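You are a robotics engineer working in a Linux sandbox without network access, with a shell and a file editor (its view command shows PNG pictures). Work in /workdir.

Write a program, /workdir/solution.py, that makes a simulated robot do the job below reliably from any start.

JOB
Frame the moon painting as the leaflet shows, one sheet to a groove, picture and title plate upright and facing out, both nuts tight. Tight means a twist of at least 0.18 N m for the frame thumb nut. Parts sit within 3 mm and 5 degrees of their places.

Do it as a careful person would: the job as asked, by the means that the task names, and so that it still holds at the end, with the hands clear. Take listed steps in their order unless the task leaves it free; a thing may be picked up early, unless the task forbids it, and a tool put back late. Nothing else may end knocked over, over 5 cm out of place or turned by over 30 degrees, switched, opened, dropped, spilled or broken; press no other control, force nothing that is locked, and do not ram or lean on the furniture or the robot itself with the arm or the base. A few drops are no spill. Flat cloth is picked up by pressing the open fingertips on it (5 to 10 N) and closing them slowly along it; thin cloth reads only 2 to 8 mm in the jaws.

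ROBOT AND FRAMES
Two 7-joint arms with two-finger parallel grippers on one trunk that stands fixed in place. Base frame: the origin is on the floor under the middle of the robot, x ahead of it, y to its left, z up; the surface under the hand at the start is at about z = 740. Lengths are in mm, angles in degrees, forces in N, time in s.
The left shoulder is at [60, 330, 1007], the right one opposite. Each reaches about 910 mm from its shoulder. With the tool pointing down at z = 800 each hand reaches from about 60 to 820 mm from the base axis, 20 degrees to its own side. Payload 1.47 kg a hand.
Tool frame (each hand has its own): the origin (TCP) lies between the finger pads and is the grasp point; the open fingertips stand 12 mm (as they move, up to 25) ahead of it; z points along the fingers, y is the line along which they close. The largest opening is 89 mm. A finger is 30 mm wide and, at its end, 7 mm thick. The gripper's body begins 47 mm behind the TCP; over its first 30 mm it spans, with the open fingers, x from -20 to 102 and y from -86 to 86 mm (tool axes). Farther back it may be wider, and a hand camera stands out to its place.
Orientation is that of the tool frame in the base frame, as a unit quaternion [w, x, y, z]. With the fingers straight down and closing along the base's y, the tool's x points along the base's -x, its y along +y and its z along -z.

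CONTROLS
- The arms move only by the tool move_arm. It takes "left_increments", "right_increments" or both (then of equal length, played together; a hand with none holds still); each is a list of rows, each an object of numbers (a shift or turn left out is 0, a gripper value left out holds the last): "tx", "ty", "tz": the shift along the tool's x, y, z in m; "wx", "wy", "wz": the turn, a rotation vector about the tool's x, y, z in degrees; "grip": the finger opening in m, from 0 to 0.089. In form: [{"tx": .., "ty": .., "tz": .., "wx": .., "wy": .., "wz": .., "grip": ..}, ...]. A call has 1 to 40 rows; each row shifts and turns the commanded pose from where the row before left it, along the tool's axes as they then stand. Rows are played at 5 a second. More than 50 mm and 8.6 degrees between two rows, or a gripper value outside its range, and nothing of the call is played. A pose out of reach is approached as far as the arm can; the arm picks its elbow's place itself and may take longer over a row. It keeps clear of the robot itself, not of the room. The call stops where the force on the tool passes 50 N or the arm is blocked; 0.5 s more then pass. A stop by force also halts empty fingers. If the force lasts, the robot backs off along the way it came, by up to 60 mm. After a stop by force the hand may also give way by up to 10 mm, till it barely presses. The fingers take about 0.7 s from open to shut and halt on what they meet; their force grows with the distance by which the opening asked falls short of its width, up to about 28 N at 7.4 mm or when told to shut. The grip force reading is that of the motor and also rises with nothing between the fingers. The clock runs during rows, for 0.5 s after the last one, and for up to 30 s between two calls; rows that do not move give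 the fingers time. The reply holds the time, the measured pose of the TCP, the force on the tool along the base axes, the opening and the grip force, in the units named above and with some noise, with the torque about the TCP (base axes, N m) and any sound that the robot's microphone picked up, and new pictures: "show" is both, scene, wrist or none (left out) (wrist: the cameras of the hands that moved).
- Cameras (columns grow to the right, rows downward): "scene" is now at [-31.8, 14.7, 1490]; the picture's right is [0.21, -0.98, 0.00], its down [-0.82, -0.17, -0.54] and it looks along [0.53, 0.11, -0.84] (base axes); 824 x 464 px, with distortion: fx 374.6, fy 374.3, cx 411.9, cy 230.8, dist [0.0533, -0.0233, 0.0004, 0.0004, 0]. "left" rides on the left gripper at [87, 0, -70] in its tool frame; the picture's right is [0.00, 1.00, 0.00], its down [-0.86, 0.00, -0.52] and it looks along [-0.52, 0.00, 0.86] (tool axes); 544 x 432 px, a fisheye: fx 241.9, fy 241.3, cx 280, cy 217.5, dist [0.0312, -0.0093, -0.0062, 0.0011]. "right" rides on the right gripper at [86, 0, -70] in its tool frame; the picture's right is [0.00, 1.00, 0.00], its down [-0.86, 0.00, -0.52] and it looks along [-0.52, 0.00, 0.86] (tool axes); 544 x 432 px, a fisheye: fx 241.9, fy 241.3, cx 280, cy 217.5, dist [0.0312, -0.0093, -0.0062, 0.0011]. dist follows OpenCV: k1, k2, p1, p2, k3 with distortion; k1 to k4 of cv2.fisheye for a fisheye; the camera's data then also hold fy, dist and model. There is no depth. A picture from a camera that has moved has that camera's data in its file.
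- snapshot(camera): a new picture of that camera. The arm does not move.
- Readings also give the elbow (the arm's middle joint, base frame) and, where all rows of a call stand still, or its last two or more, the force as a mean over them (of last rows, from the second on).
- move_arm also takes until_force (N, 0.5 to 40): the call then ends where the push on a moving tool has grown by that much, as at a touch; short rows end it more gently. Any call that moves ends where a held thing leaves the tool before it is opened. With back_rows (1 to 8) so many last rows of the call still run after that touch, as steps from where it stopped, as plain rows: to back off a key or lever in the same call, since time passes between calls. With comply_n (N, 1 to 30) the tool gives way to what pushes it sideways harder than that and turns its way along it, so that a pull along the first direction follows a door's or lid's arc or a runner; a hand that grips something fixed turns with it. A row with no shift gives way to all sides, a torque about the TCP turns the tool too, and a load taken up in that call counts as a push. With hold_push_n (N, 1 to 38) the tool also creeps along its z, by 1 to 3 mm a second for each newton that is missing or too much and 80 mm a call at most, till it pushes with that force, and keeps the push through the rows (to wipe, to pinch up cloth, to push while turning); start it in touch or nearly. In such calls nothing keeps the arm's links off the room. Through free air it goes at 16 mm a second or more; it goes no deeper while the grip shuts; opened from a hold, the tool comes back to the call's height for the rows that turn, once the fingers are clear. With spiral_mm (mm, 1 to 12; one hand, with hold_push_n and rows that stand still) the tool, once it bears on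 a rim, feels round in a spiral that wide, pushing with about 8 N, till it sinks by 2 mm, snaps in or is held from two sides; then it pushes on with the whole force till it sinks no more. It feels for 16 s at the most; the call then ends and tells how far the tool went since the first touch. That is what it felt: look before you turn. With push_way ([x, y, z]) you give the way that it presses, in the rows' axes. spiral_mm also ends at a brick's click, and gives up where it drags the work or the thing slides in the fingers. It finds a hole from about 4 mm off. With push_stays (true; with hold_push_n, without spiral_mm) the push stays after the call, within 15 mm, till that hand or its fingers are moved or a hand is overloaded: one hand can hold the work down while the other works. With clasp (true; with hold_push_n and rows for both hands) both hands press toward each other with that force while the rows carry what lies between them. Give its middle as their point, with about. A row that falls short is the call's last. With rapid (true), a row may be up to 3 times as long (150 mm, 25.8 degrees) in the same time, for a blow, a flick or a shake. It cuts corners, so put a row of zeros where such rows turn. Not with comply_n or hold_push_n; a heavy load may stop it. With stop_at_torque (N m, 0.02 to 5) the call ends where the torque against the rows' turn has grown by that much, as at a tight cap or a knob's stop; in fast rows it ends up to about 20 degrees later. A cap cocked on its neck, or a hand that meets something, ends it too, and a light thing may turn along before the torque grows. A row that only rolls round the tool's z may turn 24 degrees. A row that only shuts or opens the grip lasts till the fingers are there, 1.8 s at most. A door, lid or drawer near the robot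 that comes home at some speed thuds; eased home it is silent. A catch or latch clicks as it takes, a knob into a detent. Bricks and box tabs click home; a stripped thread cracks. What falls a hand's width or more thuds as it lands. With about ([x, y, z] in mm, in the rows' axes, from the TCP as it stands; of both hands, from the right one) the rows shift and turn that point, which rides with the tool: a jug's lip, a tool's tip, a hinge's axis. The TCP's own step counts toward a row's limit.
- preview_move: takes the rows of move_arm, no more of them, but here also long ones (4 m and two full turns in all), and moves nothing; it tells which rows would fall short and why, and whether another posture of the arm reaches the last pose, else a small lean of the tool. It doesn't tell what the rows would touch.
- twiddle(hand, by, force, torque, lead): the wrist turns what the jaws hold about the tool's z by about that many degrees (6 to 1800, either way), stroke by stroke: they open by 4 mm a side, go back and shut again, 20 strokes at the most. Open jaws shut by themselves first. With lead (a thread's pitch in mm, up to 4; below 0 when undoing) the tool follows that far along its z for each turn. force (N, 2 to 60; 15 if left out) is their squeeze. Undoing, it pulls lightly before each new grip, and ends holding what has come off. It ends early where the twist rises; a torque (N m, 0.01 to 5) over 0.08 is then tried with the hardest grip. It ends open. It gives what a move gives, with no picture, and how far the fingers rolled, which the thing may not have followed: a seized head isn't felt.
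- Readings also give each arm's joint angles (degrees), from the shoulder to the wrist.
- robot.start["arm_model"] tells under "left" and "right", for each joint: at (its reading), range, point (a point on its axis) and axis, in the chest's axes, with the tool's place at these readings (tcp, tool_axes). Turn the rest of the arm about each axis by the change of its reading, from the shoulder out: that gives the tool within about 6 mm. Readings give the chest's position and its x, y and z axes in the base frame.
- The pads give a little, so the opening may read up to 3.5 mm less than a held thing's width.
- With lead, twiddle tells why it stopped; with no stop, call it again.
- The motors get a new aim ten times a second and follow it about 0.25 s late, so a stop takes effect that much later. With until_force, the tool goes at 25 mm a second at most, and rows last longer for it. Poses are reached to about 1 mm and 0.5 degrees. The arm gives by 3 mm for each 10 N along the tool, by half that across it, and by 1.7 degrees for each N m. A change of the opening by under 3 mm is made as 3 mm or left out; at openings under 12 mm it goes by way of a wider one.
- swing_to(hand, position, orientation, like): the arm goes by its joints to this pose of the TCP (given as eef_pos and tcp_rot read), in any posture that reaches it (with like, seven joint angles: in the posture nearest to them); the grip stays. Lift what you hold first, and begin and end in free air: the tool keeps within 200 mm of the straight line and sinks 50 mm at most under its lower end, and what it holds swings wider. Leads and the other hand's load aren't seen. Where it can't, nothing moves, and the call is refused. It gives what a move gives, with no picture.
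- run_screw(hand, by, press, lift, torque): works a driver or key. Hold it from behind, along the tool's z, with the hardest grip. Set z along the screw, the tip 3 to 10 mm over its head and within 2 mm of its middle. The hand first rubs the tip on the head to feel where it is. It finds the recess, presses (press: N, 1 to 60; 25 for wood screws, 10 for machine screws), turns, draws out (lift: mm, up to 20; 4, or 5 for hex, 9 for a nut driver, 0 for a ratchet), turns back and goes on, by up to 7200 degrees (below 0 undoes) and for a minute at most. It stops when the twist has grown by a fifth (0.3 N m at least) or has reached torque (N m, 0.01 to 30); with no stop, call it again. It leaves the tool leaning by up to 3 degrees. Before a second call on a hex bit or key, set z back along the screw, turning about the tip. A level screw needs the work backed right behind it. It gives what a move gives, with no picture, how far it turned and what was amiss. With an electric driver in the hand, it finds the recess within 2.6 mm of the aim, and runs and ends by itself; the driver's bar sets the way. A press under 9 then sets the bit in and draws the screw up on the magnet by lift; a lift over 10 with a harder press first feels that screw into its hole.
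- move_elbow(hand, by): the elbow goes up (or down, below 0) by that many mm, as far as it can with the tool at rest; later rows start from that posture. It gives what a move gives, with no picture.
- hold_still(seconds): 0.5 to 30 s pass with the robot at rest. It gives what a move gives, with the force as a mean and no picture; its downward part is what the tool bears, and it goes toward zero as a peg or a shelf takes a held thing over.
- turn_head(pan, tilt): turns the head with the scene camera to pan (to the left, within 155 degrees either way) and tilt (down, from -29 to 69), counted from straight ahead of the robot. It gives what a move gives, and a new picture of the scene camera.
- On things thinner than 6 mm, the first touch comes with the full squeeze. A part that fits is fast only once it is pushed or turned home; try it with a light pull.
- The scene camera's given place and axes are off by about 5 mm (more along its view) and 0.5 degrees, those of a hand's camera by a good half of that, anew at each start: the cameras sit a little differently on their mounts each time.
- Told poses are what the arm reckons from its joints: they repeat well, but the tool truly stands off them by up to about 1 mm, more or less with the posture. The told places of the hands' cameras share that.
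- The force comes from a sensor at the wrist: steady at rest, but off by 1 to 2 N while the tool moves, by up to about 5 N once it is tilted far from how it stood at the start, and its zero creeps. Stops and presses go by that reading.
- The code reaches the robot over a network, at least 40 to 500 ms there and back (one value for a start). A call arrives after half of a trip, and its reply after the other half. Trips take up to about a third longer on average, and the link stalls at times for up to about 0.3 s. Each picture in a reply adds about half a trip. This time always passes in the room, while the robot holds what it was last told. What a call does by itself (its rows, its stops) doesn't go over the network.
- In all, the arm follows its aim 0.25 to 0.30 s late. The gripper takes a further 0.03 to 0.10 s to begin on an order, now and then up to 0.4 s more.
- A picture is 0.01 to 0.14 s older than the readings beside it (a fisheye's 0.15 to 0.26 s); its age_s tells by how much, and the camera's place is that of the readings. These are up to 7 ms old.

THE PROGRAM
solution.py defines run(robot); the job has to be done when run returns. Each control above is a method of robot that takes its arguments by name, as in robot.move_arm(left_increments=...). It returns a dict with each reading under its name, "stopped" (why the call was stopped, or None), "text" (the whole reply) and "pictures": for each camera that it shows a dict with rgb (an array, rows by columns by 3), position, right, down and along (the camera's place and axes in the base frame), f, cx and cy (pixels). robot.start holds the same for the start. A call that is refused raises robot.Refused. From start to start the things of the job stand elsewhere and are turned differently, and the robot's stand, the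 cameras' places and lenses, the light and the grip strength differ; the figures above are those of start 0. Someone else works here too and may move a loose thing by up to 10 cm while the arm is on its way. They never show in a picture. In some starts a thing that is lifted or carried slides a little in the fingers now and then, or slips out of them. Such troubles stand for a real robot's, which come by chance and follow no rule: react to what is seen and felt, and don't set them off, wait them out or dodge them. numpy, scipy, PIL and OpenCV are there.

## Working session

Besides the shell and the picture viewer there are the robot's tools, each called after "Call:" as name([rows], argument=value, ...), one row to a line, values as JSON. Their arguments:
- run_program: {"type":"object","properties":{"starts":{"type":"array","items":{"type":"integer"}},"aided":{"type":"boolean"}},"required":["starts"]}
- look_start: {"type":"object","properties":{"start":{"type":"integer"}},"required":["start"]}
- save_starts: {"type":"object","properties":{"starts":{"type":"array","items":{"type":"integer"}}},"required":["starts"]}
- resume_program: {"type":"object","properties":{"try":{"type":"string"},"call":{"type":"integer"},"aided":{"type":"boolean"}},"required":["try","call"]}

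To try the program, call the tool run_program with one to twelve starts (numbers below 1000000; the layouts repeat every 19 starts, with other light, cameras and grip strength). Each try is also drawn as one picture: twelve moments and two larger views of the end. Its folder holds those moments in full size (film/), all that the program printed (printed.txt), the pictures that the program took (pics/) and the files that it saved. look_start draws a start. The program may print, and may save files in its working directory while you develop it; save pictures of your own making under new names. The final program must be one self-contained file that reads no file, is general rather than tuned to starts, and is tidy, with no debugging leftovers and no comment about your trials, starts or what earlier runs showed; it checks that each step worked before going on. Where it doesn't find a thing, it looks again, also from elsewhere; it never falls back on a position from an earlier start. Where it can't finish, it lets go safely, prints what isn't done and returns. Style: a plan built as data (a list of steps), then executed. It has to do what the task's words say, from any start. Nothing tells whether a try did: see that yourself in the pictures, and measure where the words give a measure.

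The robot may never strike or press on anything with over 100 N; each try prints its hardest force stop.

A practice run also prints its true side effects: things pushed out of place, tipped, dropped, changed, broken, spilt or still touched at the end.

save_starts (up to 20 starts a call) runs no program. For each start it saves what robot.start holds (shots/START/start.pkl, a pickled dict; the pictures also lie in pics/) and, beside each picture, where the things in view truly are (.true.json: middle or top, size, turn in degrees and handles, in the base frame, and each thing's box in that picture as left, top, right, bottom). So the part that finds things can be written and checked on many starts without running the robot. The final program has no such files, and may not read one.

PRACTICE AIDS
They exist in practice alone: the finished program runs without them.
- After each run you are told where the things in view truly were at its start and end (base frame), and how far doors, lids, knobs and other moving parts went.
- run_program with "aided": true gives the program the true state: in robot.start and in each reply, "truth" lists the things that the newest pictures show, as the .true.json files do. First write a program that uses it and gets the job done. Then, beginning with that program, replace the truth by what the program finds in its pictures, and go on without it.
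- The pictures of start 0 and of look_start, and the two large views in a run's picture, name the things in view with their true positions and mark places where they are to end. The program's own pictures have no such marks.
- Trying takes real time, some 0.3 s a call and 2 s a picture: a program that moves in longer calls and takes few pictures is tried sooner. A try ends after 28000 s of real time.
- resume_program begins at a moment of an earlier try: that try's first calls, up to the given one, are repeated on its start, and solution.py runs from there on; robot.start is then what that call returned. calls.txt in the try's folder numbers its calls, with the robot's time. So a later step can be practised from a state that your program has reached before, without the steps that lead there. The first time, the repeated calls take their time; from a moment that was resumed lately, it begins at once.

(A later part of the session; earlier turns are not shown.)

View /tmp/n.png

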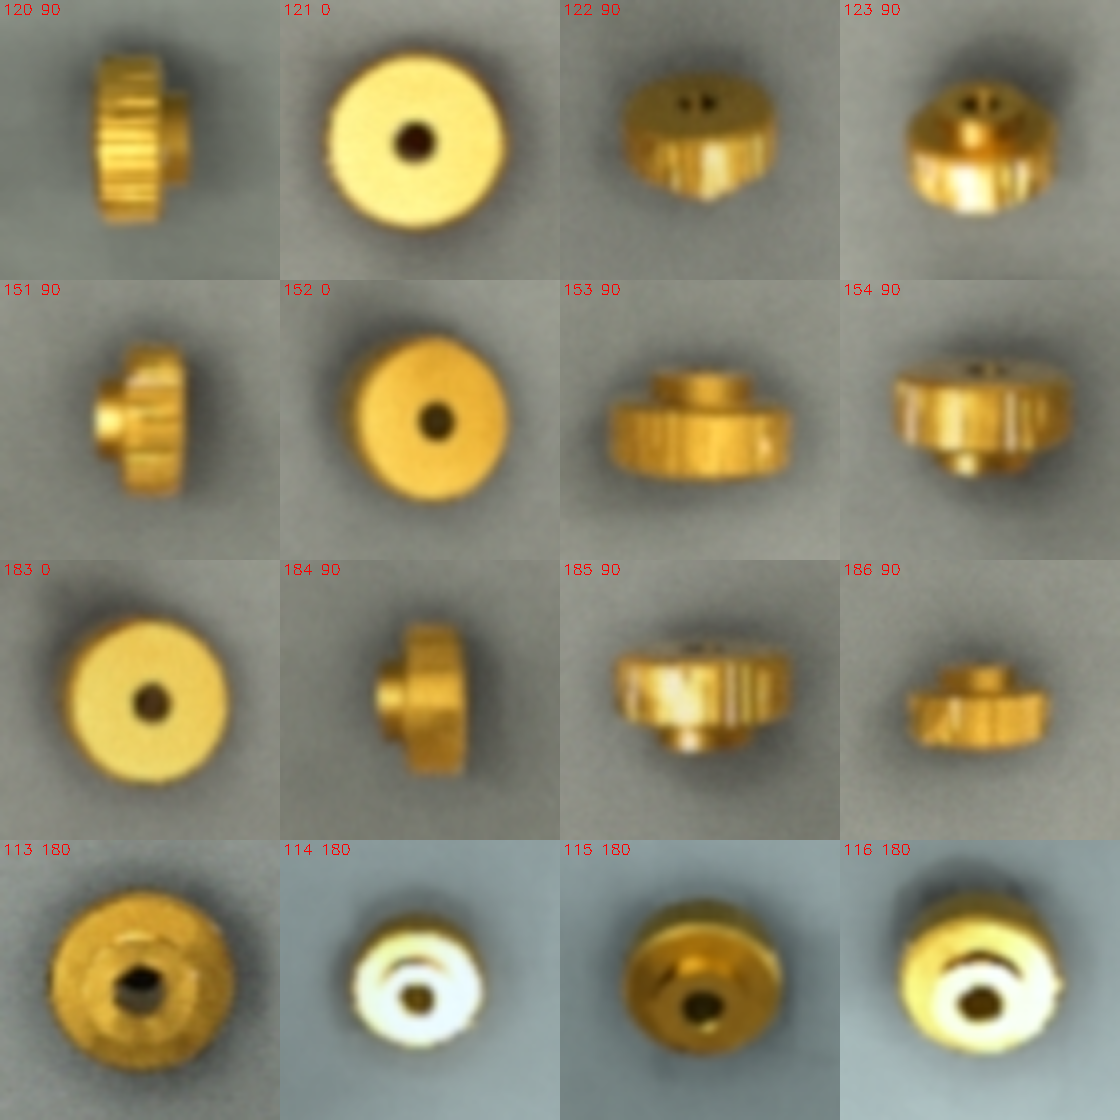

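```bash
cd /workdir; wc -l src/*; cat src/00_head* src/10_geometry* src/20_things* src/25_gripper*
```

```text
    10 src/00_head.py
   168 src/10_geometry.py
   150 src/20_things.py
    31 src/25_gripper.py
   158 src/30_vision.py
    53 src/35_board.py
   112 src/40_search.py
    87 src/45_parts.py
   145 src/47_flats.py
   239 src/50_hand.py
   121 src/55_grasps.py
   296 src/60_scene.py
   414 src/70_job.py
   205 src/80_steps.py
    46 src/90_plan.py
  2235 total
"""Frame the moon painting as the leaflet shows."""

import functools
import itertools

import cv2
import numpy as np
from scipy import ndimage
from scipy.spatial.transform import Rotation

# ---------------------------------------------------------------- geometry
# Lengths are in mm and angles in degrees. A pose is a 4 x 4 matrix.

X, Y, Z = np.eye(3)


def vec(*values):
    return np.array(values, float)


def unit(v):
    return v / (np.linalg.norm(v, axis=-1, keepdims=True) + 1e-12)


def pose(axes=None, origin=(0, 0, 0)):
    T = np.eye(4)
    if axes is not None:
        T[:3, :3] = axes
    T[:3, 3] = origin
    return T


def shift(x=0.0, y=0.0, z=0.0):
    return pose(None, (x, y, z))


def turn(axis, degrees):
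    return pose(cv2.Rodrigues(np.radians(degrees) * np.asarray(axis, float))[0])


def nudge(step):
    """The pose that shifts by step[:3] and turns by the rotation vector step[3:]."""
    return pose(cv2.Rodrigues(np.radians(np.asarray(step[3:6], float)))[0], step[:3])


def inverse(T):
    return pose(T[:3, :3].T, -T[:3, :3].T @ T[:3, 3])


def place(T, points):
    return np.asarray(points, float) @ T[:3, :3].T + T[:3, 3]


def turn_vector(axes):
    return Rotation.from_matrix(axes[:3, :3]).as_rotvec(degrees=True)


def step_of(T):
    """The shift and the rotation vector of a pose."""
    return np.r_[T[:3, 3], turn_vector(T)]


def quaternion(T):
    return np.roll(Rotation.from_matrix(T[:3, :3]).as_quat(), 1).tolist()


def distance(S, T):
    return float(np.linalg.norm(S[:3, 3] - T[:3, 3]))


def offset(S, T):
    """The distance as seen from above."""
    return float(np.linalg.norm(S[:2, 3] - T[:2, 3]))


def angle(S, T):
    return float(np.linalg.norm(turn_vector(S[:3, :3].T @ T[:3, :3])))


def wrap(degrees):
    return (degrees + 180) % 360 - 180


def heading(v):
    return np.degrees(np.arctan2(v[..., 1], v[..., 0]))


def tilt(T):
    return np.degrees(np.arccos(np.clip(T[..., 2, 2], -1, 1)))


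def level(x, y, z, yaw):
    return shift(x, y, z) @ turn(Z, yaw)


def levelled(T, z=None):
    return level(T[0, 3], T[1, 3], T[2, 3] if z is None else z, heading(T[:3, 0]))


def raised(T, height):
    return shift(z=height) @ T


def ramp(values, none, full):
    return np.clip((values - none) / (full - none), 0, 1)


def grid(*axes):
    return np.stack(np.meshgrid(*axes, indexing='ij'), -1).astype(float)


class Box:
    """A cuboid from low to high in the frame T."""

    def __init__(self, low, high, T=None):
        self.low, self.high = np.minimum(low, high).astype(float), np.maximum(low, high).astype(float)
        self.T = np.eye(4) if T is None else T

    @property
    def middle(self):
        return self.T @ shift(*(self.low + self.high) / 2)

    @property
    def half(self):
        return (self.high - self.low) / 2

    def at(self, T):
        return Box(self.low, self.high, T @ self.T)

    def grown(self, margin):
        return Box(self.low - margin, self.high + margin, self.T)

    def local(self, points):
        return (points - self.T[:3, 3]) @ self.T[:3, :3]

    def gap(self, points):
        """Distance of each point from the box, below zero inside it."""
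        q = self.local(points)
        d = np.maximum(self.low - q, q - self.high)
        return np.linalg.norm(np.maximum(d, 0), axis=-1) + np.minimum(d.max(-1), 0)

    def hides(self, eye, points, slack=1.5):
        """Whether the box lies between the eye and each point."""
        start = self.local(eye)
        ray = self.local(points) - start
        ray = np.where(np.abs(ray) < 1e-9, 1e-9, ray)
        a, b = (self.low - start) / ray, (self.high - start) / ray
        enter, leave = np.minimum(a, b).max(-1), np.maximum(a, b).min(-1)
        return (enter < leave) & (leave > 0) & (enter < 1 - slack / np.linalg.norm(ray, axis=-1))

    def skin(self, spacing):
        """Points all over the box's faces."""
        counts = np.maximum(2, np.ceil((self.high - self.low) / spacing).astype(int) + 1)
        points = grid(*[np.linspace(a, b, n) for a, b, n in zip(self.low, self.high, counts)]).reshape(-1, 3)
        outer = (np.isclose(points, self.low) | np.isclose(points, self.high)).any(1)
        return place(self.T, points[outer])


def clearance(poses, boxes, obstacles, enough=30.0):
    """For each pose, the least gap between the boxes that ride on it and the obstacles."""
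    gaps = np.full(len(poses), enough)
    mine, my_half = np.asarray(poses)[:, None] @ [box.middle for box in boxes], np.array([box.half for box in boxes])
    theirs, their_half = np.array([box.middle for box in obstacles]), np.array([box.half for box in obstacles])
    my_span = (np.abs(mine[..., :3, :3]) * my_half[:, None]).sum(-1)
    their_span = (np.abs(theirs[:, :3, :3]) * their_half[:, None]).sum(-1)
    apart = np.abs(mine[:, :, None, :3, 3] - theirs[:, :3, 3]) - my_span[:, :, None] - their_span
    i, j, k = np.nonzero(apart.max(-1) < enough)
    a, b = mine[i, j, :3, :3].transpose(0, 2, 1), theirs[k, :3, :3].transpose(0, 2, 1)
    across = np.cross(a[:, :, None], b[:, None]).reshape(-1, 9, 3)
    across = np.where(np.linalg.norm(across, axis=2, keepdims=True) > 1e-3, unit(across), Z)
    ways = np.concatenate([a, b, across], 1)
    gap = (np.abs(ways @ (mine[i, j, :3, 3] - theirs[k, :3, 3])[..., None])
           - np.abs(ways @ a.transpose(0, 2, 1)) @ my_half[j, :, None]
           - np.abs(ways @ b.transpose(0, 2, 1)) @ their_half[k, :, None])
    np.minimum.at(gaps, i, gap.max((1, 2), initial=-np.inf))
    return gaps


# ---------------------------------------------------------------- edge models

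class Edges:
    """Points on the edges of a thing, with the edge's direction and the normals of its two faces.

    A point with two normals counts where it lies on the outline, one with a single normal (a rim,
    a mark) wherever its face is seen.
    """

    def __init__(self, rows=()):
        self.rows = np.vstack([np.zeros((0, 12)), *rows])
        self.points = self.rows[:, :3]

    def __add__(self, other):
        return Edges([self.rows, other.rows])

    def at(self, T):
        rows = (self.rows.reshape(-1, 3) @ T[:3, :3].T).reshape(-1, 12)
        rows[:, :3] += T[:3, 3]
        return Edges([rows])

    def where(self, test):
        return Edges([self.rows[test(*self.points.T)]])

    def seen_from(self, eye):
        points, along, first, second = np.split(self.rows, 4, axis=1)
        sight = unit(eye - points)
        a, b = (first * sight).sum(1), (second * sight).sum(1)
        keep = np.where(second.any(1), (a > 0) != (b > 0), a > 0.2)
        return points[keep], along[keep]


def line(start, end, spacing, first, second=(0, 0, 0), trim=1.5):
    start, end = np.asarray(start, float), np.asarray(end, float)
    length = np.linalg.norm(end - start)
    steps = np.linspace(trim, length - trim, max(2, int(length / spacing))) / length
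    rest = np.tile(np.r_[unit(end - start), first, second], (len(steps), 1))
    return Edges([np.c_[start + steps[:, None] * (end - start), rest]])


def rim(x, y, z, half_x, half_y, spacing):
    corners = [vec(x + a * half_x, y + b * half_y, z) for a, b in ((-1, -1), (1, -1), (1, 1), (-1, 1))]
    return sum((line(corners[i - 1], corners[i], spacing, Z) for i in range(4)), Edges())


def circle(x, y, z, radius, count, outline=False):
    """A level circle: a mark on a face, or with outline the edge of a cylinder's end."""
    angles = np.linspace(0, 2 * np.pi, count, endpoint=False)
    out = np.c_[np.cos(angles), np.sin(angles), 0 * angles]
    return Edges([np.c_[vec(x, y, z) + radius * out, np.cross(Z, out), np.tile(Z, (count, 1)), out * outline]])


def post(x, y, low, high, radius, spacing):
    """The outline of an upright cylinder."""
    out = [turn(Z, yaw)[:3, 0] for yaw in range(0, 360, 15)]
    feet = [vec(x, y, 0) + radius * unit(out[i - 1] + out[i]) for i in range(len(out))]
    return sum((line(foot + low * Z, foot + high * Z, spacing, out[i - 1], out[i]) for i, foot in enumerate(feet)), Edges())


def underneath(edges):
    """Edges that were drawn for a thing's top, mirrored to its bottom."""
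    return edges.at(np.diag([1, 1, -1, 1]))


def both_ends(edges):
    return edges + underneath(edges)


def box_edges(box, spacing):
    edges, ends = Edges(), (box.low, box.high)
    for i in range(3):
        j, k = (i + 1) % 3, (i + 2) % 3
        if box.high[i] - box.low[i] < 4:
            continue
        for a, b in itertools.product((0, 1), repeat=2):
            start, end = box.low.copy(), box.high.copy()
            start[j] = end[j] = ends[a][j]
            start[k] = end[k] = ends[b][k]
            edges += line(start, end, spacing, np.eye(3)[j] * (2 * a - 1), np.eye(3)[k] * (2 * b - 1))
    return edges.at(box.T)


class Shape(Box):
    """A kind of thing: its box, the edges that pictures show of it, and a few points on its outline."""

    def __init__(self, box, edges, outline=None):
        super().__init__(box.low, box.high, box.T)
        self.edges, self.outline = edges, outline or box_edges(box, box.half.sum() / 5)


def centred(*size):
    return Box(-vec(*size) / 2, vec(*size) / 2)


def lowest(shape, T):
    return (T[..., 2, :3] @ shape.edges.points.T).min(-1) + T[..., 2, 3]


def highest(shape, T):
    return (T[..., 2, :3] @ shape.edges.points.T).max(-1) + T[..., 2, 3]


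# ---------------------------------------------------------------- the things of the job
# The board's frame lies in the middle of its top, x away from the robot and z up. The foot's and the
# leaflet's lie on their bases, with the same axes. The other parts have theirs in their middles.

class Stand:
    """Two slotted blocks on the board that hold a flat thing on edge. Its frame lies on the slots' floor."""

    FLOOR = 4.0

    def __init__(self, x, y, apart, depth):
        self.T, self.depth = shift(x, y, self.FLOOR), depth
        self.boxes = [Box((-15.5, at - 7, -self.FLOOR), (15.5, at + 7, depth), self.T) for at in (apart, -apart)]
        self.edges = sum((rim(side, at, depth, 7, 7, 2) for side in (8.5, -8.5) for at in (apart, -apart)), Edges())


TABLE_HEIGHT = 740.0
BOARD = Shape(Box((-160, -400, -12), (160, 400, 0)), rim(0, 0, 0, 160, 400, 12))
SHEET_STANDS = [Stand(x, y, 50, 11) for x in (60, -40) for y in (290, -290)]
PLATE_STAND = Stand(-115, -190, 20, 5)
FIXTURES = ([box for stand in (*SHEET_STANDS, PLATE_STAND) for box in stand.boxes]
            + [Box((102, y - 3, 0), (108, y + 3, 22)) for y in (170, -170)])
LEAFLET = Shape(Box((0, -210, 0), (3, 210, 297), turn(Y, 27)), None)

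FOOT_ON_BOARD, FOOT_TOP, SIDE_TOP = shift(30), 21.5, 128.0
FRAME_X, ROD_Y, ROD_TOP, POCKET_Y = 8.0, 83.8, 153.0, 81.8
SLOT_X, FLOOR = -32.1, 16.0                         # pockets and slot have their floor at the same height
GROOVES = (9.75, 3.25, -3.25, -9.75)                # from the back of the frame to its front
FOOT = Shape(Box((-45, -110, 0), (45, 110, FOOT_TOP)),
             rim(0, 0, FOOT_TOP, 44.85, 109.9, 4) + rim(SLOT_X, 0, FOOT_TOP, 1.75, 31.25, 4).where(lambda x, y, z: abs(y) < 31))
FRAME_EDGES = sum((post(FRAME_X, y, 80, ROD_TOP, 2.5, 3) for y in (ROD_Y, -ROD_Y)), FOOT.edges)
RODS = [Box((FRAME_X - 3, y - 3, FLOOR), (FRAME_X + 3, y + 3, ROD_TOP)) for y in (ROD_Y, -ROD_Y)]

# A side has its grooves toward +x and their mouths at +z. A nut has its head at +z and a collar under it.
# The sheets and the plate face toward -x.
SIDE = Shape(centred(25, 36, 112), both_ends(circle(-2, 0, 56, 3.5, 16))
             + box_edges(centred(25, 36, 112), 3).where(lambda x, y, z: (x < 12) | (abs(y) > 13)))
SHEET = Shape(centred(2.4, 148, 105), box_edges(centred(2.4, 148, 105), 5))
RAIL = Shape(centred(40, 196, 14),
             both_ends(rim(0, 0, 7, 19.9, 97.9, 4) + circle(0, ROD_Y, 7, 2.9, 16) + circle(0, -ROD_Y, 7, 2.9, 16)))
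NUT_HEAD = circle(0, 0, 7, 12.7, 24, outline=True) + underneath(circle(0, 0, 2, 12.9, 24, outline=True))
NUT = Shape(centred(26, 26, 14),
            NUT_HEAD + post(0, 0, -2, 7, 13, 3) + circle(0, 0, 7, 12.5, 32) + both_ends(circle(0, 0, 7, 2.45, 12))
            + underneath(circle(0, 0, 2, 12.5, 32) + circle(0, 0, 7, 7, 16)), NUT_HEAD)
PLATE = Shape(centred(2, 60, 22), box_edges(centred(2, 60, 22), 2))

STANDS = {SHEET: SHEET_STANDS, PLATE: [PLATE_STAND]}        # the flat things, and where they can stand


# ---------------------------------------------------------------- the gripper

GRIPPER_BODY = [Box((-31, -56, -150), (31, 56, -47)),           # the housing
                Box((-59, -20, -140), (-25, 20, -76)),          # the cable's plug
                Box((25, -24, -115), (111, 24, -62)),           # the camera
                Box((-50, -50, -205), (50, 50, -110)),          # the wrist
                Box((-105, -105, -300), (105, 105, -205))]      # wherever the forearm may join it


def tip_reach(opening):
    """How far the fingertips stand ahead of the TCP."""
    return float(np.interp(opening, (0, 20, 36, 50, 70, 89), (24.2, 25.2, 24.8, 23.0, 18.7, 12.6)))


def finger_boxes(opening):
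    """Boxes round both fingers and their links, in the tool's frame."""
    half, tip = opening / 2, tip_reach(opening)
    knuckle = min(half + 52, 87)
    boxes = []
    for side in (1, -1):
        boxes.append(Box((-15, side * half, tip - 44), (15, side * (half + 7.5), tip)))
        boxes.append(Box((-9, side * half, tip - 44), (9, side * (half + 14), tip - 9)))
        boxes.append(Box((-12, side * half, -47), (12, side * (half + 27), tip - 33)))
        boxes.append(Box((-12, side * min(half, 22), -77), (12, side * knuckle, -30)))
    return boxes


def gripper_boxes(opening):
    return GRIPPER_BODY + finger_boxes(opening)
```

```bash
cd /workdir; cat src/30_vision* src/35_board* src/40_search*
```

```text
# ---------------------------------------------------------------- pictures and the edge fit

def camera_pose(picture):
    axes = np.array([picture['right'], picture['down'], picture['along']], float).T
    return pose(Rotation.from_matrix(axes).as_matrix(), picture['position'])


class View:
    """A picture with its camera.

    A hand's camera is placed by the tool's told pose and by its mount, so that it shows where that tool has to go.
    """

    def __init__(self, picture, mount=None, opening=None, tool=None):
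        self.picture, self.mount, self.tool = picture, mount, tool
        self.told = camera_pose(picture) if mount is None else tool @ mount.told
        self.rgb = np.ascontiguousarray(picture['rgb'], np.uint8)
        self.lab = cv2.cvtColor(self.rgb.astype(np.float32) / 255, cv2.COLOR_RGB2Lab)
        self.valid = self.clear_pixels()
        self.blockers = [] if mount is None else [box.at(self.tool) for box in finger_boxes(opening)]

    @property
    def camera(self):
        return self.told if self.mount is None else self.told @ self.mount.error

    @property
    def eye(self):
        return self.camera[:3, 3]

    def clear_pixels(self):
        """The pixels that show the room: inside the lens's circle and not on the gripper's body."""
        height, width = self.rgb.shape[:2]
        v, u = np.mgrid[:height, :width]
        clear = (u > 2) & (v > 2) & (u < width - 3) & (v < height - 3)
        if self.mount is not None:
            clear &= np.hypot(u - self.picture['cx'], v - self.picture['cy']) < 1.08 * self.picture['f']
            clear &= v < self.picture['cy'] + 0.58 * self.picture['f']
        return clear.astype(np.uint8)

    def pixels(self, q):
        """Where points given in the camera's frame lie in the picture."""
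        p, k = self.picture, self.picture['dist']
        if p['model'] == 'fisheye':
            r = np.hypot(q[..., 0], q[..., 1]) + 1e-9
            theta = np.minimum(np.arctan2(r, q[..., 2]), 1.45)
            t = theta * theta
            scale = theta * (1 + t * (k[0] + t * (k[1] + t * (k[2] + t * k[3])))) / r
            x, y = q[..., 0] * scale, q[..., 1] * scale
        else:
            depth = np.maximum(q[..., 2], 1.0)
            a, b = np.clip(q[..., 0] / depth, -1.6, 1.6), np.clip(q[..., 1] / depth, -1.2, 1.2)
            t = a * a + b * b
            scale = 1 + t * (k[0] + t * (k[1] + t * k[4]))
            x = a * scale + 2 * k[2] * a * b + k[3] * (t + 2 * a * a)
            y = b * scale + k[2] * (t + 2 * b * b) + 2 * k[3] * a * b
        return np.stack([p['f'] * x + p['cx'], p['fy'] * y + p['cy']], -1)

    def project(self, points):
        return self.pixels(place(inverse(self.camera), points))

    def without(self, boxes):
        """A mask of the pixels that show neither the fingers nor any of the boxes."""
        clear = self.valid.copy()
        for box in (*self.blockers, *boxes):
            outline = self.project(box.grown(1).skin(max(8.0, box.half.max() / 4)))
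            cv2.fillConvexPoly(clear, cv2.convexHull(outline.round().astype(np.int32)), 0)
        return clear

    def shows(self, points, blockers=()):
        """Which of the points lie in plain view."""
        seen = sample(self.valid, self.project(points), cv2.INTER_NEAREST) > 0
        for box in (*self.blockers, *blockers):
            seen &= ~box.hides(self.eye, points)
        return seen


class Mount:
    """Where a hand's camera is told to sit on the tool, and by how much it is found to be off."""

    def __init__(self, tool, picture):
        self.told = inverse(tool) @ camera_pose(picture)
        self.error = np.eye(4)


def sample(image, pixels, method=cv2.INTER_LINEAR):
    """The image's values at any array of pixel positions, zero outside it."""
    shape, width = pixels.shape[:-1], 1024
    flat = pixels.reshape(-1, 2).astype(np.float32)
    padded = np.vstack([flat, np.zeros((width - len(flat) % width, 2), np.float32)])
    values = cv2.remap(image, padded.reshape(-1, width, 2), None, method)
    return values.reshape(-1, *image.shape[2:])[:len(flat)].reshape(shape + image.shape[2:])


class Term:
    """Edges to be matched in one view. where(x) is the thing's pose in the camera's frame for the unknowns x."""

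    def __init__(self, view, edges, where, blockers=(), weight=1.0, colour=(1.0, 2.0, 1.5), least=1.0):
        self.view, self.edges, self.where, self.blockers = view, edges, where, blockers
        self.weight, self.colour, self.least = weight, np.float32(colour), least
        self.points = self.normals = self.found = self.strength = None

    def match(self, x, reach):
        """Look for the picture's edge across each model edge, up to reach pixels away."""
        view, T = self.view, self.where(x)
        points, along = self.edges.seen_from(inverse(T)[:3, 3])
        keep = view.shows(place(view.camera @ T, points), self.blockers)
        self.points, along = points[keep], along[keep]
        centres = view.pixels(place(T, self.points))
        along = unit(view.pixels(place(T, self.points + 0.2 * along)) - centres)
        self.normals = along[:, ::-1] * (1, -1)
        steps = np.arange(-reach - 1.0, reach + 1.01, 0.5)
        spots = centres[:, None] + steps[:, None] * self.normals[:, None]
        profile = sum(sample(view.lab, spots + d * along[:, None]) for d in (-1.5, -0.5, 0.5, 1.5)) / 4
        slope = np.linalg.norm((profile[:, 3:] - profile[:, :-3]) * self.colour, axis=2) / 1.5
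        slope = np.concatenate([slope[:, :1], (slope[:, 1:] + slope[:, :-1]) / 2, slope[:, -1:]], 1)
        steps = steps[1:-1]
        peak = (slope[:, 1:-1] >= slope[:, :-2]) & (slope[:, 1:-1] > slope[:, 2:])
        merit = peak * np.minimum(slope[:, 1:-1], 8 + 0.2 * slope[:, 1:-1]) / (1 + (steps[1:-1] / reach) ** 2)
        best, rows = merit.argmax(1) + 1, np.arange(len(centres))
        before, at, after = (slope[rows, best + d] for d in (-1, 0, 1))
        offset = steps[best] + 0.25 * np.clip((before - after) / np.minimum(before - 2 * at + after, -1e-6), -1, 1)
        self.found = centres + offset[:, None] * self.normals
        self.strength = np.clip((at - self.least) / (3 * self.least), 0, 1) * (merit.max(1, initial=0) > 0)

    def misses(self, x):
        return ((self.view.pixels(place(self.where(x), self.points)) - self.found) * self.normals).sum(1)


class Fit:
    """The unknowns x that lay the terms' edges on those of the pictures. spread is their likely size."""

    def __init__(self, terms, spread, reaches=(8, 5, 3, 2, 2)):
        spread = np.asarray(spread, float)
        self.terms, self.x = terms, np.zeros(len(spread))
        for reach in reaches:
            for term in terms:
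                term.match(self.x, reach)
            slopes = np.vstack([self.slopes(term) for term in terms])
            trust = np.concatenate([term.strength * term.weight for term in terms])
            misses, start = np.concatenate([term.misses(self.x) for term in terms]), self.x
            for scale in (0.6 * reach, 0.35 * reach, 0.25 * reach, 0.25 * reach):
                weights = trust / (1 + ((misses + slopes @ (self.x - start)) / scale) ** 2) ** 2 / (1 + scale) ** 2
                normal = slopes.T @ (slopes * weights[:, None]) + np.diag(spread ** -2.0)
                self.x = start - np.linalg.solve(normal, slopes.T @ (weights * misses) + start / spread ** 2)
        self.doubt = np.sqrt(np.diag(np.linalg.inv(normal)))
        self.hits = [term.strength * (np.abs(term.misses(self.x)) < 0.9) for term in terms]
        self.count = sum(len(hits) for hits in self.hits)
        self.support = float(sum(hits.sum() for hits in self.hits) / max(self.count, 1))

    def slopes(self, term):
        base, T = term.misses(self.x), term.where(self.x)
        slopes = np.zeros((len(base), len(self.x)))
        for i, step in enumerate(np.eye(len(self.x)) * 0.01):
            if not np.array_equal(term.where(self.x + step), T):
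                slopes[:, i] = (term.misses(self.x + step) - base) / 0.01
        return slopes


# ---------------------------------------------------------------- finding the board

def find_board(views):
    """The board's rough pose: the rectangle that is least warm against the table round it. None if there is none."""
    points = grid(np.arange(-100, 1000, 4), np.arange(-900, 1000, 4), [TABLE_HEIGHT - BOARD.low[2]])[:, :, 0]
    total, count = np.zeros((2, *points.shape[:2]), np.float32)
    for view in views:
        rgb = sample(view.rgb, view.project(points)) + 4.0
        seen = view.shows(points)
        total += seen * np.clip((rgb[..., 0] - rgb[..., 2]) / rgb.sum(2), -0.05, 0.25)
        count += seen
    patch = grid(np.arange(-400, 401, 4), np.arange(-460, 461, 4), [0])[:, :, 0]
    best = (0.04, None)
    for yaw in range(-30, 31):
        off = (np.abs(place(turn(Z, -yaw), patch)) - BOARD.half)[..., :2].max(2)
        rings = [np.float32((off * side > 2) & (off * side < 16)) for side in (1, -1)]
        (outside, seen_out), (inside, seen_in) = (
            [cv2.filter2D(np.float32(plan), -1, ring / ring.sum(), borderType=cv2.BORDER_CONSTANT)
             for plan in (total / np.maximum(count, 1), count > 0)] for ring in rings)
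        score = (outside / (seen_out + 0.01) - inside / (seen_in + 0.01)) * np.minimum(seen_out, seen_in)
        where = np.unravel_index(score.argmax(), score.shape)
        if score[where] > best[0]:
            best = (score[where], level(*points[where], yaw))
    return best[1]


def calibrate(views, board):
    """Fit the board, the foot and the mounts of the hand cameras to the views. Gives the two poses and the support."""
    mounts = list(dict.fromkeys(view.mount for view in views))
    first_view = 7 + 6 * len(mounts)

    def camera(x, number):
        view = views[number]
        own, slip = 7 + 6 * mounts.index(view.mount), first_view + 3 * number
        return shift(*x[slip:slip + 3]) @ view.camera @ nudge(x[own:own + 6])

    foot = board @ FOOT_ON_BOARD
    for reaches in ((14, 10, 6, 4), (8, 5, 3), (3, 2, 2)):
        standing = [FOOT.at(foot)] + [SHEET.at(board @ stand.T @ shift(z=52)).grown(5) for stand in SHEET_STANDS]
        terms = []
        for number, view in enumerate(views):
            terms.append(Term(view, BOARD.edges, lambda x, n=number: inverse(camera(x, n)) @ board @ level(*x[:4]), standing))
            if reaches[0] < 10:
                terms.append(Term(view, FOOT.edges, lambda x, n=number: inverse(camera(x, n)) @ foot @ level(*x[4:6], x[2], x[6]),
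                                  standing[1:]))
        fit = Fit(terms, [10, 10, 4, 2, 5, 5, 2] + [3, 3, 3, 0.4, 0.4, 0.4] * len(mounts) + [0.7] * 3 * len(views), reaches)
        for number, mount in enumerate(mounts):
            mount.error = mount.error @ nudge(fit.x[7 + 6 * number:13 + 6 * number])
        board = board @ level(*fit.x[:4])
        foot = board @ FOOT_ON_BOARD if reaches[0] >= 10 else foot @ level(*fit.x[4:6], fit.x[2], fit.x[6])
    return board, foot, fit.support


# ---------------------------------------------------------------- searching for loose things by colour

def tints(view, board):
    """Each pixel's redness, yellowness and lightness, relative to the board's colour in this picture."""
    points = place(board, grid(np.arange(-150, 151, 10), np.arange(-390, 391, 10), [0]).reshape(-1, 3))
    logs = np.log(cv2.GaussianBlur(view.rgb.astype(np.float32), (0, 0), 0.6) + 6)
    seen = sample(logs, view.project(points[view.shows(points)]))
    if len(seen) < 20:
        seen = logs[view.valid > 0]
    warmth = seen[:, 0] - seen[:, 1]
    red, green, blue = np.moveaxis(logs - np.median(seen[warmth <= np.percentile(warmth, 60)], 0), 2, 0)
    return red - green, green - blue, green


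def walnut(redness, yellowness, lightness):
    brown = ramp(redness, 0.06, 0.13) * ramp(redness - yellowness, -0.05, 0.01) * ramp(lightness, 0.25, 0.08)
    return np.maximum(brown, ramp(lightness, -0.8, -1.2) * ramp(redness, 0.0, 0.08))


def brass(redness, yellowness, lightness):
    return np.maximum(ramp(yellowness - 1.5 * redness, 0.04, 0.2), 0.6 * ramp(lightness - redness, 0.4, 0.55))


def paper(redness, yellowness, lightness):
    return ramp(lightness, 0.05, 0.25) * ramp(redness + yellowness, 0.33, 0.24)


class Search:
    """Where a colour shows in the views. The known boxes are left out, and nothing can lie in a solid one."""

    def __init__(self, views, colour, board, known=(), solid=()):
        self.views, self.board, self.known, self.maps = views, board, [*known, *solid], []
        self.chance = np.random.default_rng(0)
        for view in views:
            clear = view.without(known)
            self.maps.append(np.dstack([colour(*tints(view, board)) * clear, clear]).astype(np.float32))

    def share(self, points):
        """For each point, the share of the views that show the colour there."""
        total = sum(sample(image, view.project(points)) for view, image in zip(self.views, self.maps))
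        return total[..., 0] / (total[..., 1] + 0.3)

    def contrast(self, shape, poses, depth):
        """For each pose of a shape, how much more of the colour lies just inside its outline than outside."""
        points, _, first, second = np.split(shape.outline.rows, 4, axis=1)
        out = depth * unit(first + second)
        inner = place(shape.T, shape.local(points - out).clip(shape.low + 1, shape.high - 1))
        turns, centres = poses[:, :3, :3], poses[:, :3, 3]
        probes = np.float32(np.stack([inner, points + out])[:, None] @ turns.transpose(0, 2, 1) + centres[:, None])
        total, count = np.zeros((2, len(poses)))
        for view, image in zip(self.views, self.maps):
            eyes = ((view.eye - centres)[:, None] @ turns)[:, 0]
            a, b = (eyes @ normal.T > (normal * points).sum(1) for normal in (first, second))
            i, j = np.nonzero(a != b)
            inside, outside = sample(image, view.project(probes[:, i, j]))
            weight = inside[:, 1] * (200 / np.linalg.norm(eyes, axis=1))[i]
            total += np.bincount(i, weight * (inside[:, 0] - outside[:, 0] - 0.3 * (1 - outside[:, 1])), len(poses))
            count += np.bincount(i, weight, len(poses))
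        return total / (count + 0.25 * len(points))

    def climb(self, shape, poses, spread, depth):
        """The pose of most contrast that random steps from these lead to, with that contrast."""
        def merits(depth):
            overlap = -clearance(poses, [shape], self.known, 0) if self.known else 0
            return self.contrast(shape, poses, depth) - ramp(overlap, 4, 20)

        for scale in (1.0, 0.8, 0.6, 0.45, 0.3, 0.2, 0.15):
            poses = poses[np.repeat(np.argsort(-merits(max(depth * scale, 2.5)))[:int(3 + 22 * scale)], 16)]
            steps = self.chance.normal(0, scale, (len(poses), 6)) * spread * (np.arange(len(poses)) % 16 > 0)[:, None]
            poses = poses @ [nudge(step) for step in steps]
        scores = merits(2.5)
        return float(scores.max()), poses[scores.argmax()]

    def resting_poses(self, shape, places):
        """Poses in which a shape may rest at the places: most on a face or an edge, on the board or the table."""
        count, chance = len(places), self.chance
        angles = np.c_[chance.uniform(0, 360, count), chance.uniform(-30, 90, count).clip(0), 90 * chance.integers(0, 2, count)]
        angles[::4, 1] = 90
        poses = np.tile(np.eye(4), (count, 1, 1))
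        poses[:, :3, :3] = Rotation.from_euler('ZYZ', angles, degrees=True).as_matrix()
        poses[:, 2, 3] = self.board[2, 3] - lowest(shape, poses) + BOARD.low[2] * chance.integers(0, 2, count)
        poses[:, :2, 3] = places[:, :2]
        poses[::5, :3, :3], poses[::5, :3, 3] = Rotation.random(len(poses[::5]), chance).as_matrix(), places[::5]
        return poses

    def rough_poses(self, shape, region):
        """Poses of a shape, each with its contrast, from the places in the region that are fullest of the colour."""
        half, size = shape.half, np.clip(shape.half.min(), 5, 10)
        cell, levers = 0.7 * min(size, 6.0), np.sqrt(half @ half - half ** 2)
        points = place(region.T, grid(*[np.arange(a, b, cell) for a, b in zip(region.low, region.high)]))
        weights = ndimage.uniform_filter(self.share(points) ** 4, 3).astype(float).clip(0)
        points, weights = points[weights > 0.003], weights[weights > 0.003]
        for box in self.known:
            weights *= box.gap(points) > 5
        while weights.max(initial=0) > 0.03:
            away = np.linalg.norm(points - points[weights.argmax()], axis=1)
            near = weights * (away < half.max() + 10)
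            poses = self.resting_poses(shape, self.chance.choice(points, 3000, p=near / near.sum()))
            contrast, T = self.climb(shape, poses, np.r_[2 + half / 7, 290 / levers], 0.6 * size)
            yield contrast, T
            weights[(shape.at(T).gap(points) < 12) | (away < 20)] = 0
            weights[near > 0] *= 0.5


def find_leaflet(views, board):
    """The pose of the leaflet, which stands beyond the board. None if it is not seen."""
    search = Search(views, paper, board)
    places = grid(np.arange(170, 430, 20), np.arange(-300, 301, 30), [BOARD.low[2]], np.arange(-40, 41, 10)).reshape(-1, 4)
    score, T = search.climb(LEAFLET, board @ [level(*where) for where in places], vec(8, 12, 0, 0, 0, 4), 20)
    return T if score > 0.15 else None
```

```bash
cd /workdir; cat src/45_parts* src/47_flats*
```

```text
# ---------------------------------------------------------------- locating the parts

def locate(edges, T, views, blockers, spread, reaches=(8, 5, 3, 2, 2), pivot=None):
    """The pose near T that lays the edges on those of the views, and the fit.

    spread tells how far it may be off: shifts and turns in the pivot's frame, else in the room's axes.
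    """
    pivot = pose(None, T[:3, 3]) if pivot is None else pivot
    rest, slips = inverse(pivot) @ T, len(views) > 1

    def in_view(number):
        seen = inverse(views[number].camera) @ pivot
        return lambda x: seen @ nudge(x[:6] + (np.r_[x[6 + 3 * number:9 + 3 * number], 0, 0, 0] if slips else 0)) @ rest

    terms = [Term(view, edges, in_view(number), blockers) for number, view in enumerate(views)]
    fit = Fit(terms, [*spread] + [0.5] * 3 * len(views) * slips, reaches)
    return pivot @ nudge(fit.x[:6]) @ rest, fit


def at_height(T, z, eye):
    """The pose slid along the line of sight to a height. One view tells a small thing's distance poorly."""
    return pose(T[:3, :3], eye + (T[:3, 3] - eye) * (z - eye[2]) / (T[2, 3] - eye[2]))


def nearest_views(views, T, count):
    views = [view for view in views if view.shows(T[None, :3, 3])[0]]
    return sorted(views, key=lambda view: distance(view.camera, T))[:count]


def squared(T, up):
    """The turn next to that of T in which its axis number up is plumb."""
    way = T[:3, up] * np.sign(T[2, up])
    return turn(unit(np.cross(way, Z)), np.degrees(np.arccos(min(way[2], 1.0)))) @ pose(T[:3, :3])


def laid_flat(shape, T, board):
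    """The pose next to T in which the shape lies on a face, on the board or on the table beside it."""
    up = 2 if shape is NUT or shape is RAIL else int(np.abs(T[2, :3]).argmax())
    on_board = (np.abs(BOARD.at(board).local(T[:3, 3]))[:2] < BOARD.high[:2]).all()
    height = board[2, 3] + shape.half[up] + (0 if on_board else BOARD.low[2])
    return shift(T[0, 3], T[1, 3], height) @ squared(T, up)


def straightened(shape, T):
    """The pose of a leaning thing once it is set straight on its lower edge."""
    up = int(np.abs(T[2, :3]).argmax())
    return shift(*T[:3, 3] + shape.half[up] * (Z - np.sign(T[2, up]) * T[:3, up])) @ squared(T, up)


def pin_down(shape, rough, views, blockers, board):
    """The exact pose of a loose part and its support. It lies flat unless the views speak against that."""
    if shape is NUT:
        flats = [pose(None, rough[:3, 3]) @ turn(Y, leaning) for leaning in (0, 180)]
        starts = [pose(turn(Z, yaw)[:3, :3], place(rough, 2.5 * Z)) @ turn(Y, leaning) @ shift(z=-2.5)
                  for yaw in range(0, 360, 45) for leaning in range(25, 180, 26)]
    else:
        flats, steps = [rough], np.random.default_rng(0).normal(0, (3, 3, 4, 6, 6, 12), (30, 6))
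        starts = [rough @ turn(Z, 90 * (n % 3 == 1)) @ nudge(step * (n > 1)) for n, step in enumerate(steps)]
    fits = [locate(shape.edges, laid_flat(shape, T, board), views, blockers, (4, 4, 0.5, 0.2, 0.2, 8)) for T in flats]
    best, fit = max(fits, key=lambda entry: entry[1].support)
    support, to_beat = fit.support, fit.support + 0.08
    for start in starts:
        if to_beat > 0.88:
            break
        T, fit = locate(shape.edges, start, views, blockers, (4, 4, 4, 8, 8, 8), (6, 4, 3, 2, 2))
        if fit.support > to_beat:
            best, support, to_beat = T, fit.support, fit.support
    return best, support


def ribbing(views, T, face, blockers):
    """How strongly a face of a side (+1 or -1 along its x) is striped by grooves. None if it is not seen."""
    across = np.arange(-13, 13, 0.5)
    points = place(T, grid([12.5 * face], across, np.arange(-48, 49, 4))[0])
    wave = np.exp(2j * np.pi * across / (GROOVES[0] - GROOVES[1])) * np.hanning(len(across))
    strengths = []
    for view in views:
        pixels = view.project(points)
        seen = view.shows(points, blockers).all(0) & (face * unit(view.eye - points[0]) @ T[:3, 0] > 0.2)
        along = unit(np.gradient(pixels[0], axis=0))[:, ::-1] * (1, -1)
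        seen &= np.abs(((pixels[-1] - pixels[0]) * along).sum(1)) > 14
        if seen.sum() > 5:
            shade = np.log(sample(view.rgb.mean(2, dtype=np.float32), pixels[:, seen]) + 8).mean(1)
            strengths.append(abs((shade - shade.mean()) @ wave) / np.abs(wave).sum())
    return float(np.mean(sorted(strengths)[-2:])) if strengths else None


# ---------------------------------------------------------------- the sheets and the plate in pictures

class OutlineSearch(Search):
    """Where the views show straight edges of any colour.

    The tall boxes are left out. Of the low ones, on which a thing may lie, only their own edges are.
    """

    WAYS = 12                       # the directions of an edge that are told apart

    def __init__(self, views, board, tall, low, solid):
        self.views, self.board, self.known, self.maps = views, board, solid, []
        self.chance = np.random.default_rng(0)
        rims = np.vstack([box_edges(box, 1).points for box in low])
        for view in views:
            clear = view.without(tall)
            for u, v in view.project(rims[view.shows(rims, low)]).round().astype(int):
                clear[v - 2:v + 3, u - 2:u + 3] = 0
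            self.maps.append((self.features(view, clear), clear))

    def features(self, view, clear):
        """For each direction, how far each pixel is from an edge that runs that way."""
        lab = cv2.GaussianBlur(view.lab * np.float32((1, 2, 1.5)), (0, 0), 0.8)
        down, right = np.gradient(lab, axis=(0, 1))
        v, u = np.mgrid[-8:9, -8:9]
        ways = [(np.cos(a), np.sin(a)) for a in np.arange(self.WAYS) * np.pi / self.WAYS]
        steps = []
        for c, s in ways:
            kernel = np.exp(-((u * c + v * s) / 5) ** 2 - ((v * c - u * s) / 0.6) ** 2)
            steps.append(np.linalg.norm(cv2.filter2D(np.float32(down * c - right * s), -1, kernel / kernel.sum()), axis=2))
        strongest = cv2.dilate(np.max(steps, 0), np.ones((5, 5)))
        edges = [(step > 0.5) & (step > 0.85 * strongest) & (clear > 0) for step in steps]
        return np.array([cv2.distanceTransform(np.uint8(~edge), cv2.DIST_L2, 3) for edge in edges])

    def probes(self, points, along, out, depth):
        return points, points + along

    def evidence(self, distances, pixels, depth):
        """How near each point of a rim is to an edge that runs its way."""
        here, ahead = pixels
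        way = np.round(heading(ahead - here) * self.WAYS / 180).astype(int) % self.WAYS
        u, v = np.moveaxis(np.clip(here.round().astype(int), 0, np.array(distances.shape[:0:-1]) - 1), 2, 0)
        return ramp(distances[way, v, u], 1.5 * depth, 0)

    def contrast(self, shape, poses, depth):
        """For each pose of a flat shape, the share of its rim that the views show."""
        points, along, first, second = np.split(shape.outline.where(lambda x, y, z: x < 0).rows, 4, axis=1)
        probes = np.stack(self.probes(points, along, (first + second) * (0, 1, 1), depth))
        probes = np.float32(probes[:, None] @ poses[:, :3, :3].transpose(0, 2, 1) + poses[:, None, :3, 3])
        total, count = np.zeros((2, len(poses)))
        for view, (features, clear) in zip(self.views, self.maps):
            pixels = view.project(probes)
            face_on = np.abs((unit(view.eye - poses[:, :3, 3]) * poses[:, :3, 0]).sum(1))
            weight = sample(clear, pixels, cv2.INTER_NEAREST).min(0) * ramp(face_on, 0, 0.3)[:, None]
            total += (weight * self.evidence(features, pixels, depth)).sum(1)
            count += weight.sum(1)
        return total / (count + 0.5 * len(points))

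    def landings(self, shape, dropped, floor, scatter, count=20000):
        """Poses in which a flat thing may have come to rest after a fall from a pose."""
        chance = self.chance
        yaws = heading(dropped[:3, 1]) - 90 + chance.normal(0, scatter / 2.5, count) + 90 * (chance.random(count) < 0.25)
        tilts = np.where(chance.random(count) < 0.65, chance.normal(90, 12, count), chance.uniform(0, 180, count))
        angles = np.c_[yaws, tilts, chance.normal(0, 5 + scatter / 10, count)]
        poses = np.tile(np.eye(4), (count, 1, 1))
        poses[:, :3, :3] = Rotation.from_euler('ZYZ', angles, degrees=True).as_matrix()
        poses[::10, :3, :3] = Rotation.random(count // 10, chance).as_matrix()
        poses[1::20, :3, :3] = dropped[:3, :3]
        poses[:, 2, 3] = floor - lowest(shape, poses) + chance.uniform(-8, 16, count).clip(0)
        poses[:, :2, 3] = dropped[:2, 3] + chance.normal(0, scatter, (count, 2))
        return poses

    def guesses(self, shape, likely, floor, scatters):
        """Rough poses of a flat thing that is near a likely pose, or has fallen from the first by the scatters."""
        spread = np.r_[5, 5, 5, vec(3, 6, 5) * (70 / shape.half[1]) ** 0.5]
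        seeds = [T[None] for T in likely] * 2 + [self.landings(shape, likely[0], floor, scatter) for scatter in scatters]
        return likely + [self.climb(shape, poses, spread, 8)[1] for poses in seeds]


class GlassSearch(OutlineSearch):
    """The pane's edges are faint, but what is seen through it is a little less red than what is beside it."""

    def features(self, view, clear):
        return cv2.GaussianBlur(tints(view, self.board)[0], (0, 0), 1)

    def probes(self, points, along, out, depth):
        return points - (2 + depth) * out, points + (2 + depth) * out

    def evidence(self, redness, pixels, depth):
        inside, outside = sample(redness, pixels)
        return np.clip((outside - inside) / 0.025, -1, 1) * (np.abs(outside - inside) < 0.11)


def jaw_middle(view):
    """Where along the tool's y a view shows the middle between the shut fingers: they mirror each other."""
    across = np.arange(-180, 181) / 10
    shade = sample(view.lab[..., 0], view.project(place(view.tool, grid([15], across, np.arange(-10, 22))[0])))
    slopes = np.abs(np.gradient(np.minimum(shade, 40), axis=0))
    echo = sum(np.convolve(row, row, 'same') for row in slopes.T)
    return across[(echo * (np.abs(across) < 7)).argmax()] / 2


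def face_tints(view, T, across, up, board):
    """The tints at a grid of points on the face of a flat thing."""
    pixels = view.project(place(T, grid([-1], across, up)[0]))
    return [sample(tint, pixels) for tint in tints(view, board)]


def sky(view, T, board):
    """How much bluer a sheet's face is above than below, as that of the upright painting is."""
    yellowness = face_tints(view, T, np.arange(-50, 51, 5), np.arange(-35, 36, 5), board)[1]
    return np.median(yellowness[:, :5]) - np.median(yellowness[:, -5:])


def lettering(view, T, board):
    """How much darker the plate's face is just above its middle, where its title is."""
    shade = face_tints(view, T, np.arange(-14, 15), np.arange(-2, 8), board)[2].mean(0)
    return (shade[0] + shade[-1]) / 2 - shade[3:7].mean()


def face_up(T, sign, enough, views, blockers, board):
    """Of the four poses with the same outline as T, the one in which the views show the sign on the face.

    Where none shows enough of it, the face is taken to be the side that is not seen, and not upright.
    """
    def rating(P):
        facing = [view for view in views if unit(P[:3, 3] - view.eye) @ P[:3, 0] > 0.3
                  and view.shows(P[None, :3, 3], blockers)[0]]
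        return max((sign(view, P, board) for view in facing), default=enough - P[2, 2] / 1000)

    return max((T @ turn(axis, by) for axis, by in ((X, 0), (Z, 180), (X, 180), (Y, 180))), key=rating)


def sheet_names(view, poses, board):
    """Which sheet stands at each of the four poses, by a view of their faces."""
    likeness = []
    for T in poses:
        redness, yellowness, _ = face_tints(view, T, np.arange(-50, 51, 5), np.arange(-30, 31, 5), board)
        border = face_tints(view, T, np.r_[-74:-57, 58:75], np.arange(-30, 31, 5), board)
        likeness.append({'backing board': np.median(redness), 'painting': -2 * np.percentile(yellowness, 20),
                         'mount': 0.5 * paper(*border).mean(), 'pane': -np.median(redness)})
    return max(itertools.permutations(likeness[0]),
               key=lambda names: sum(entry[name] for entry, name in zip(likeness, names)))
```

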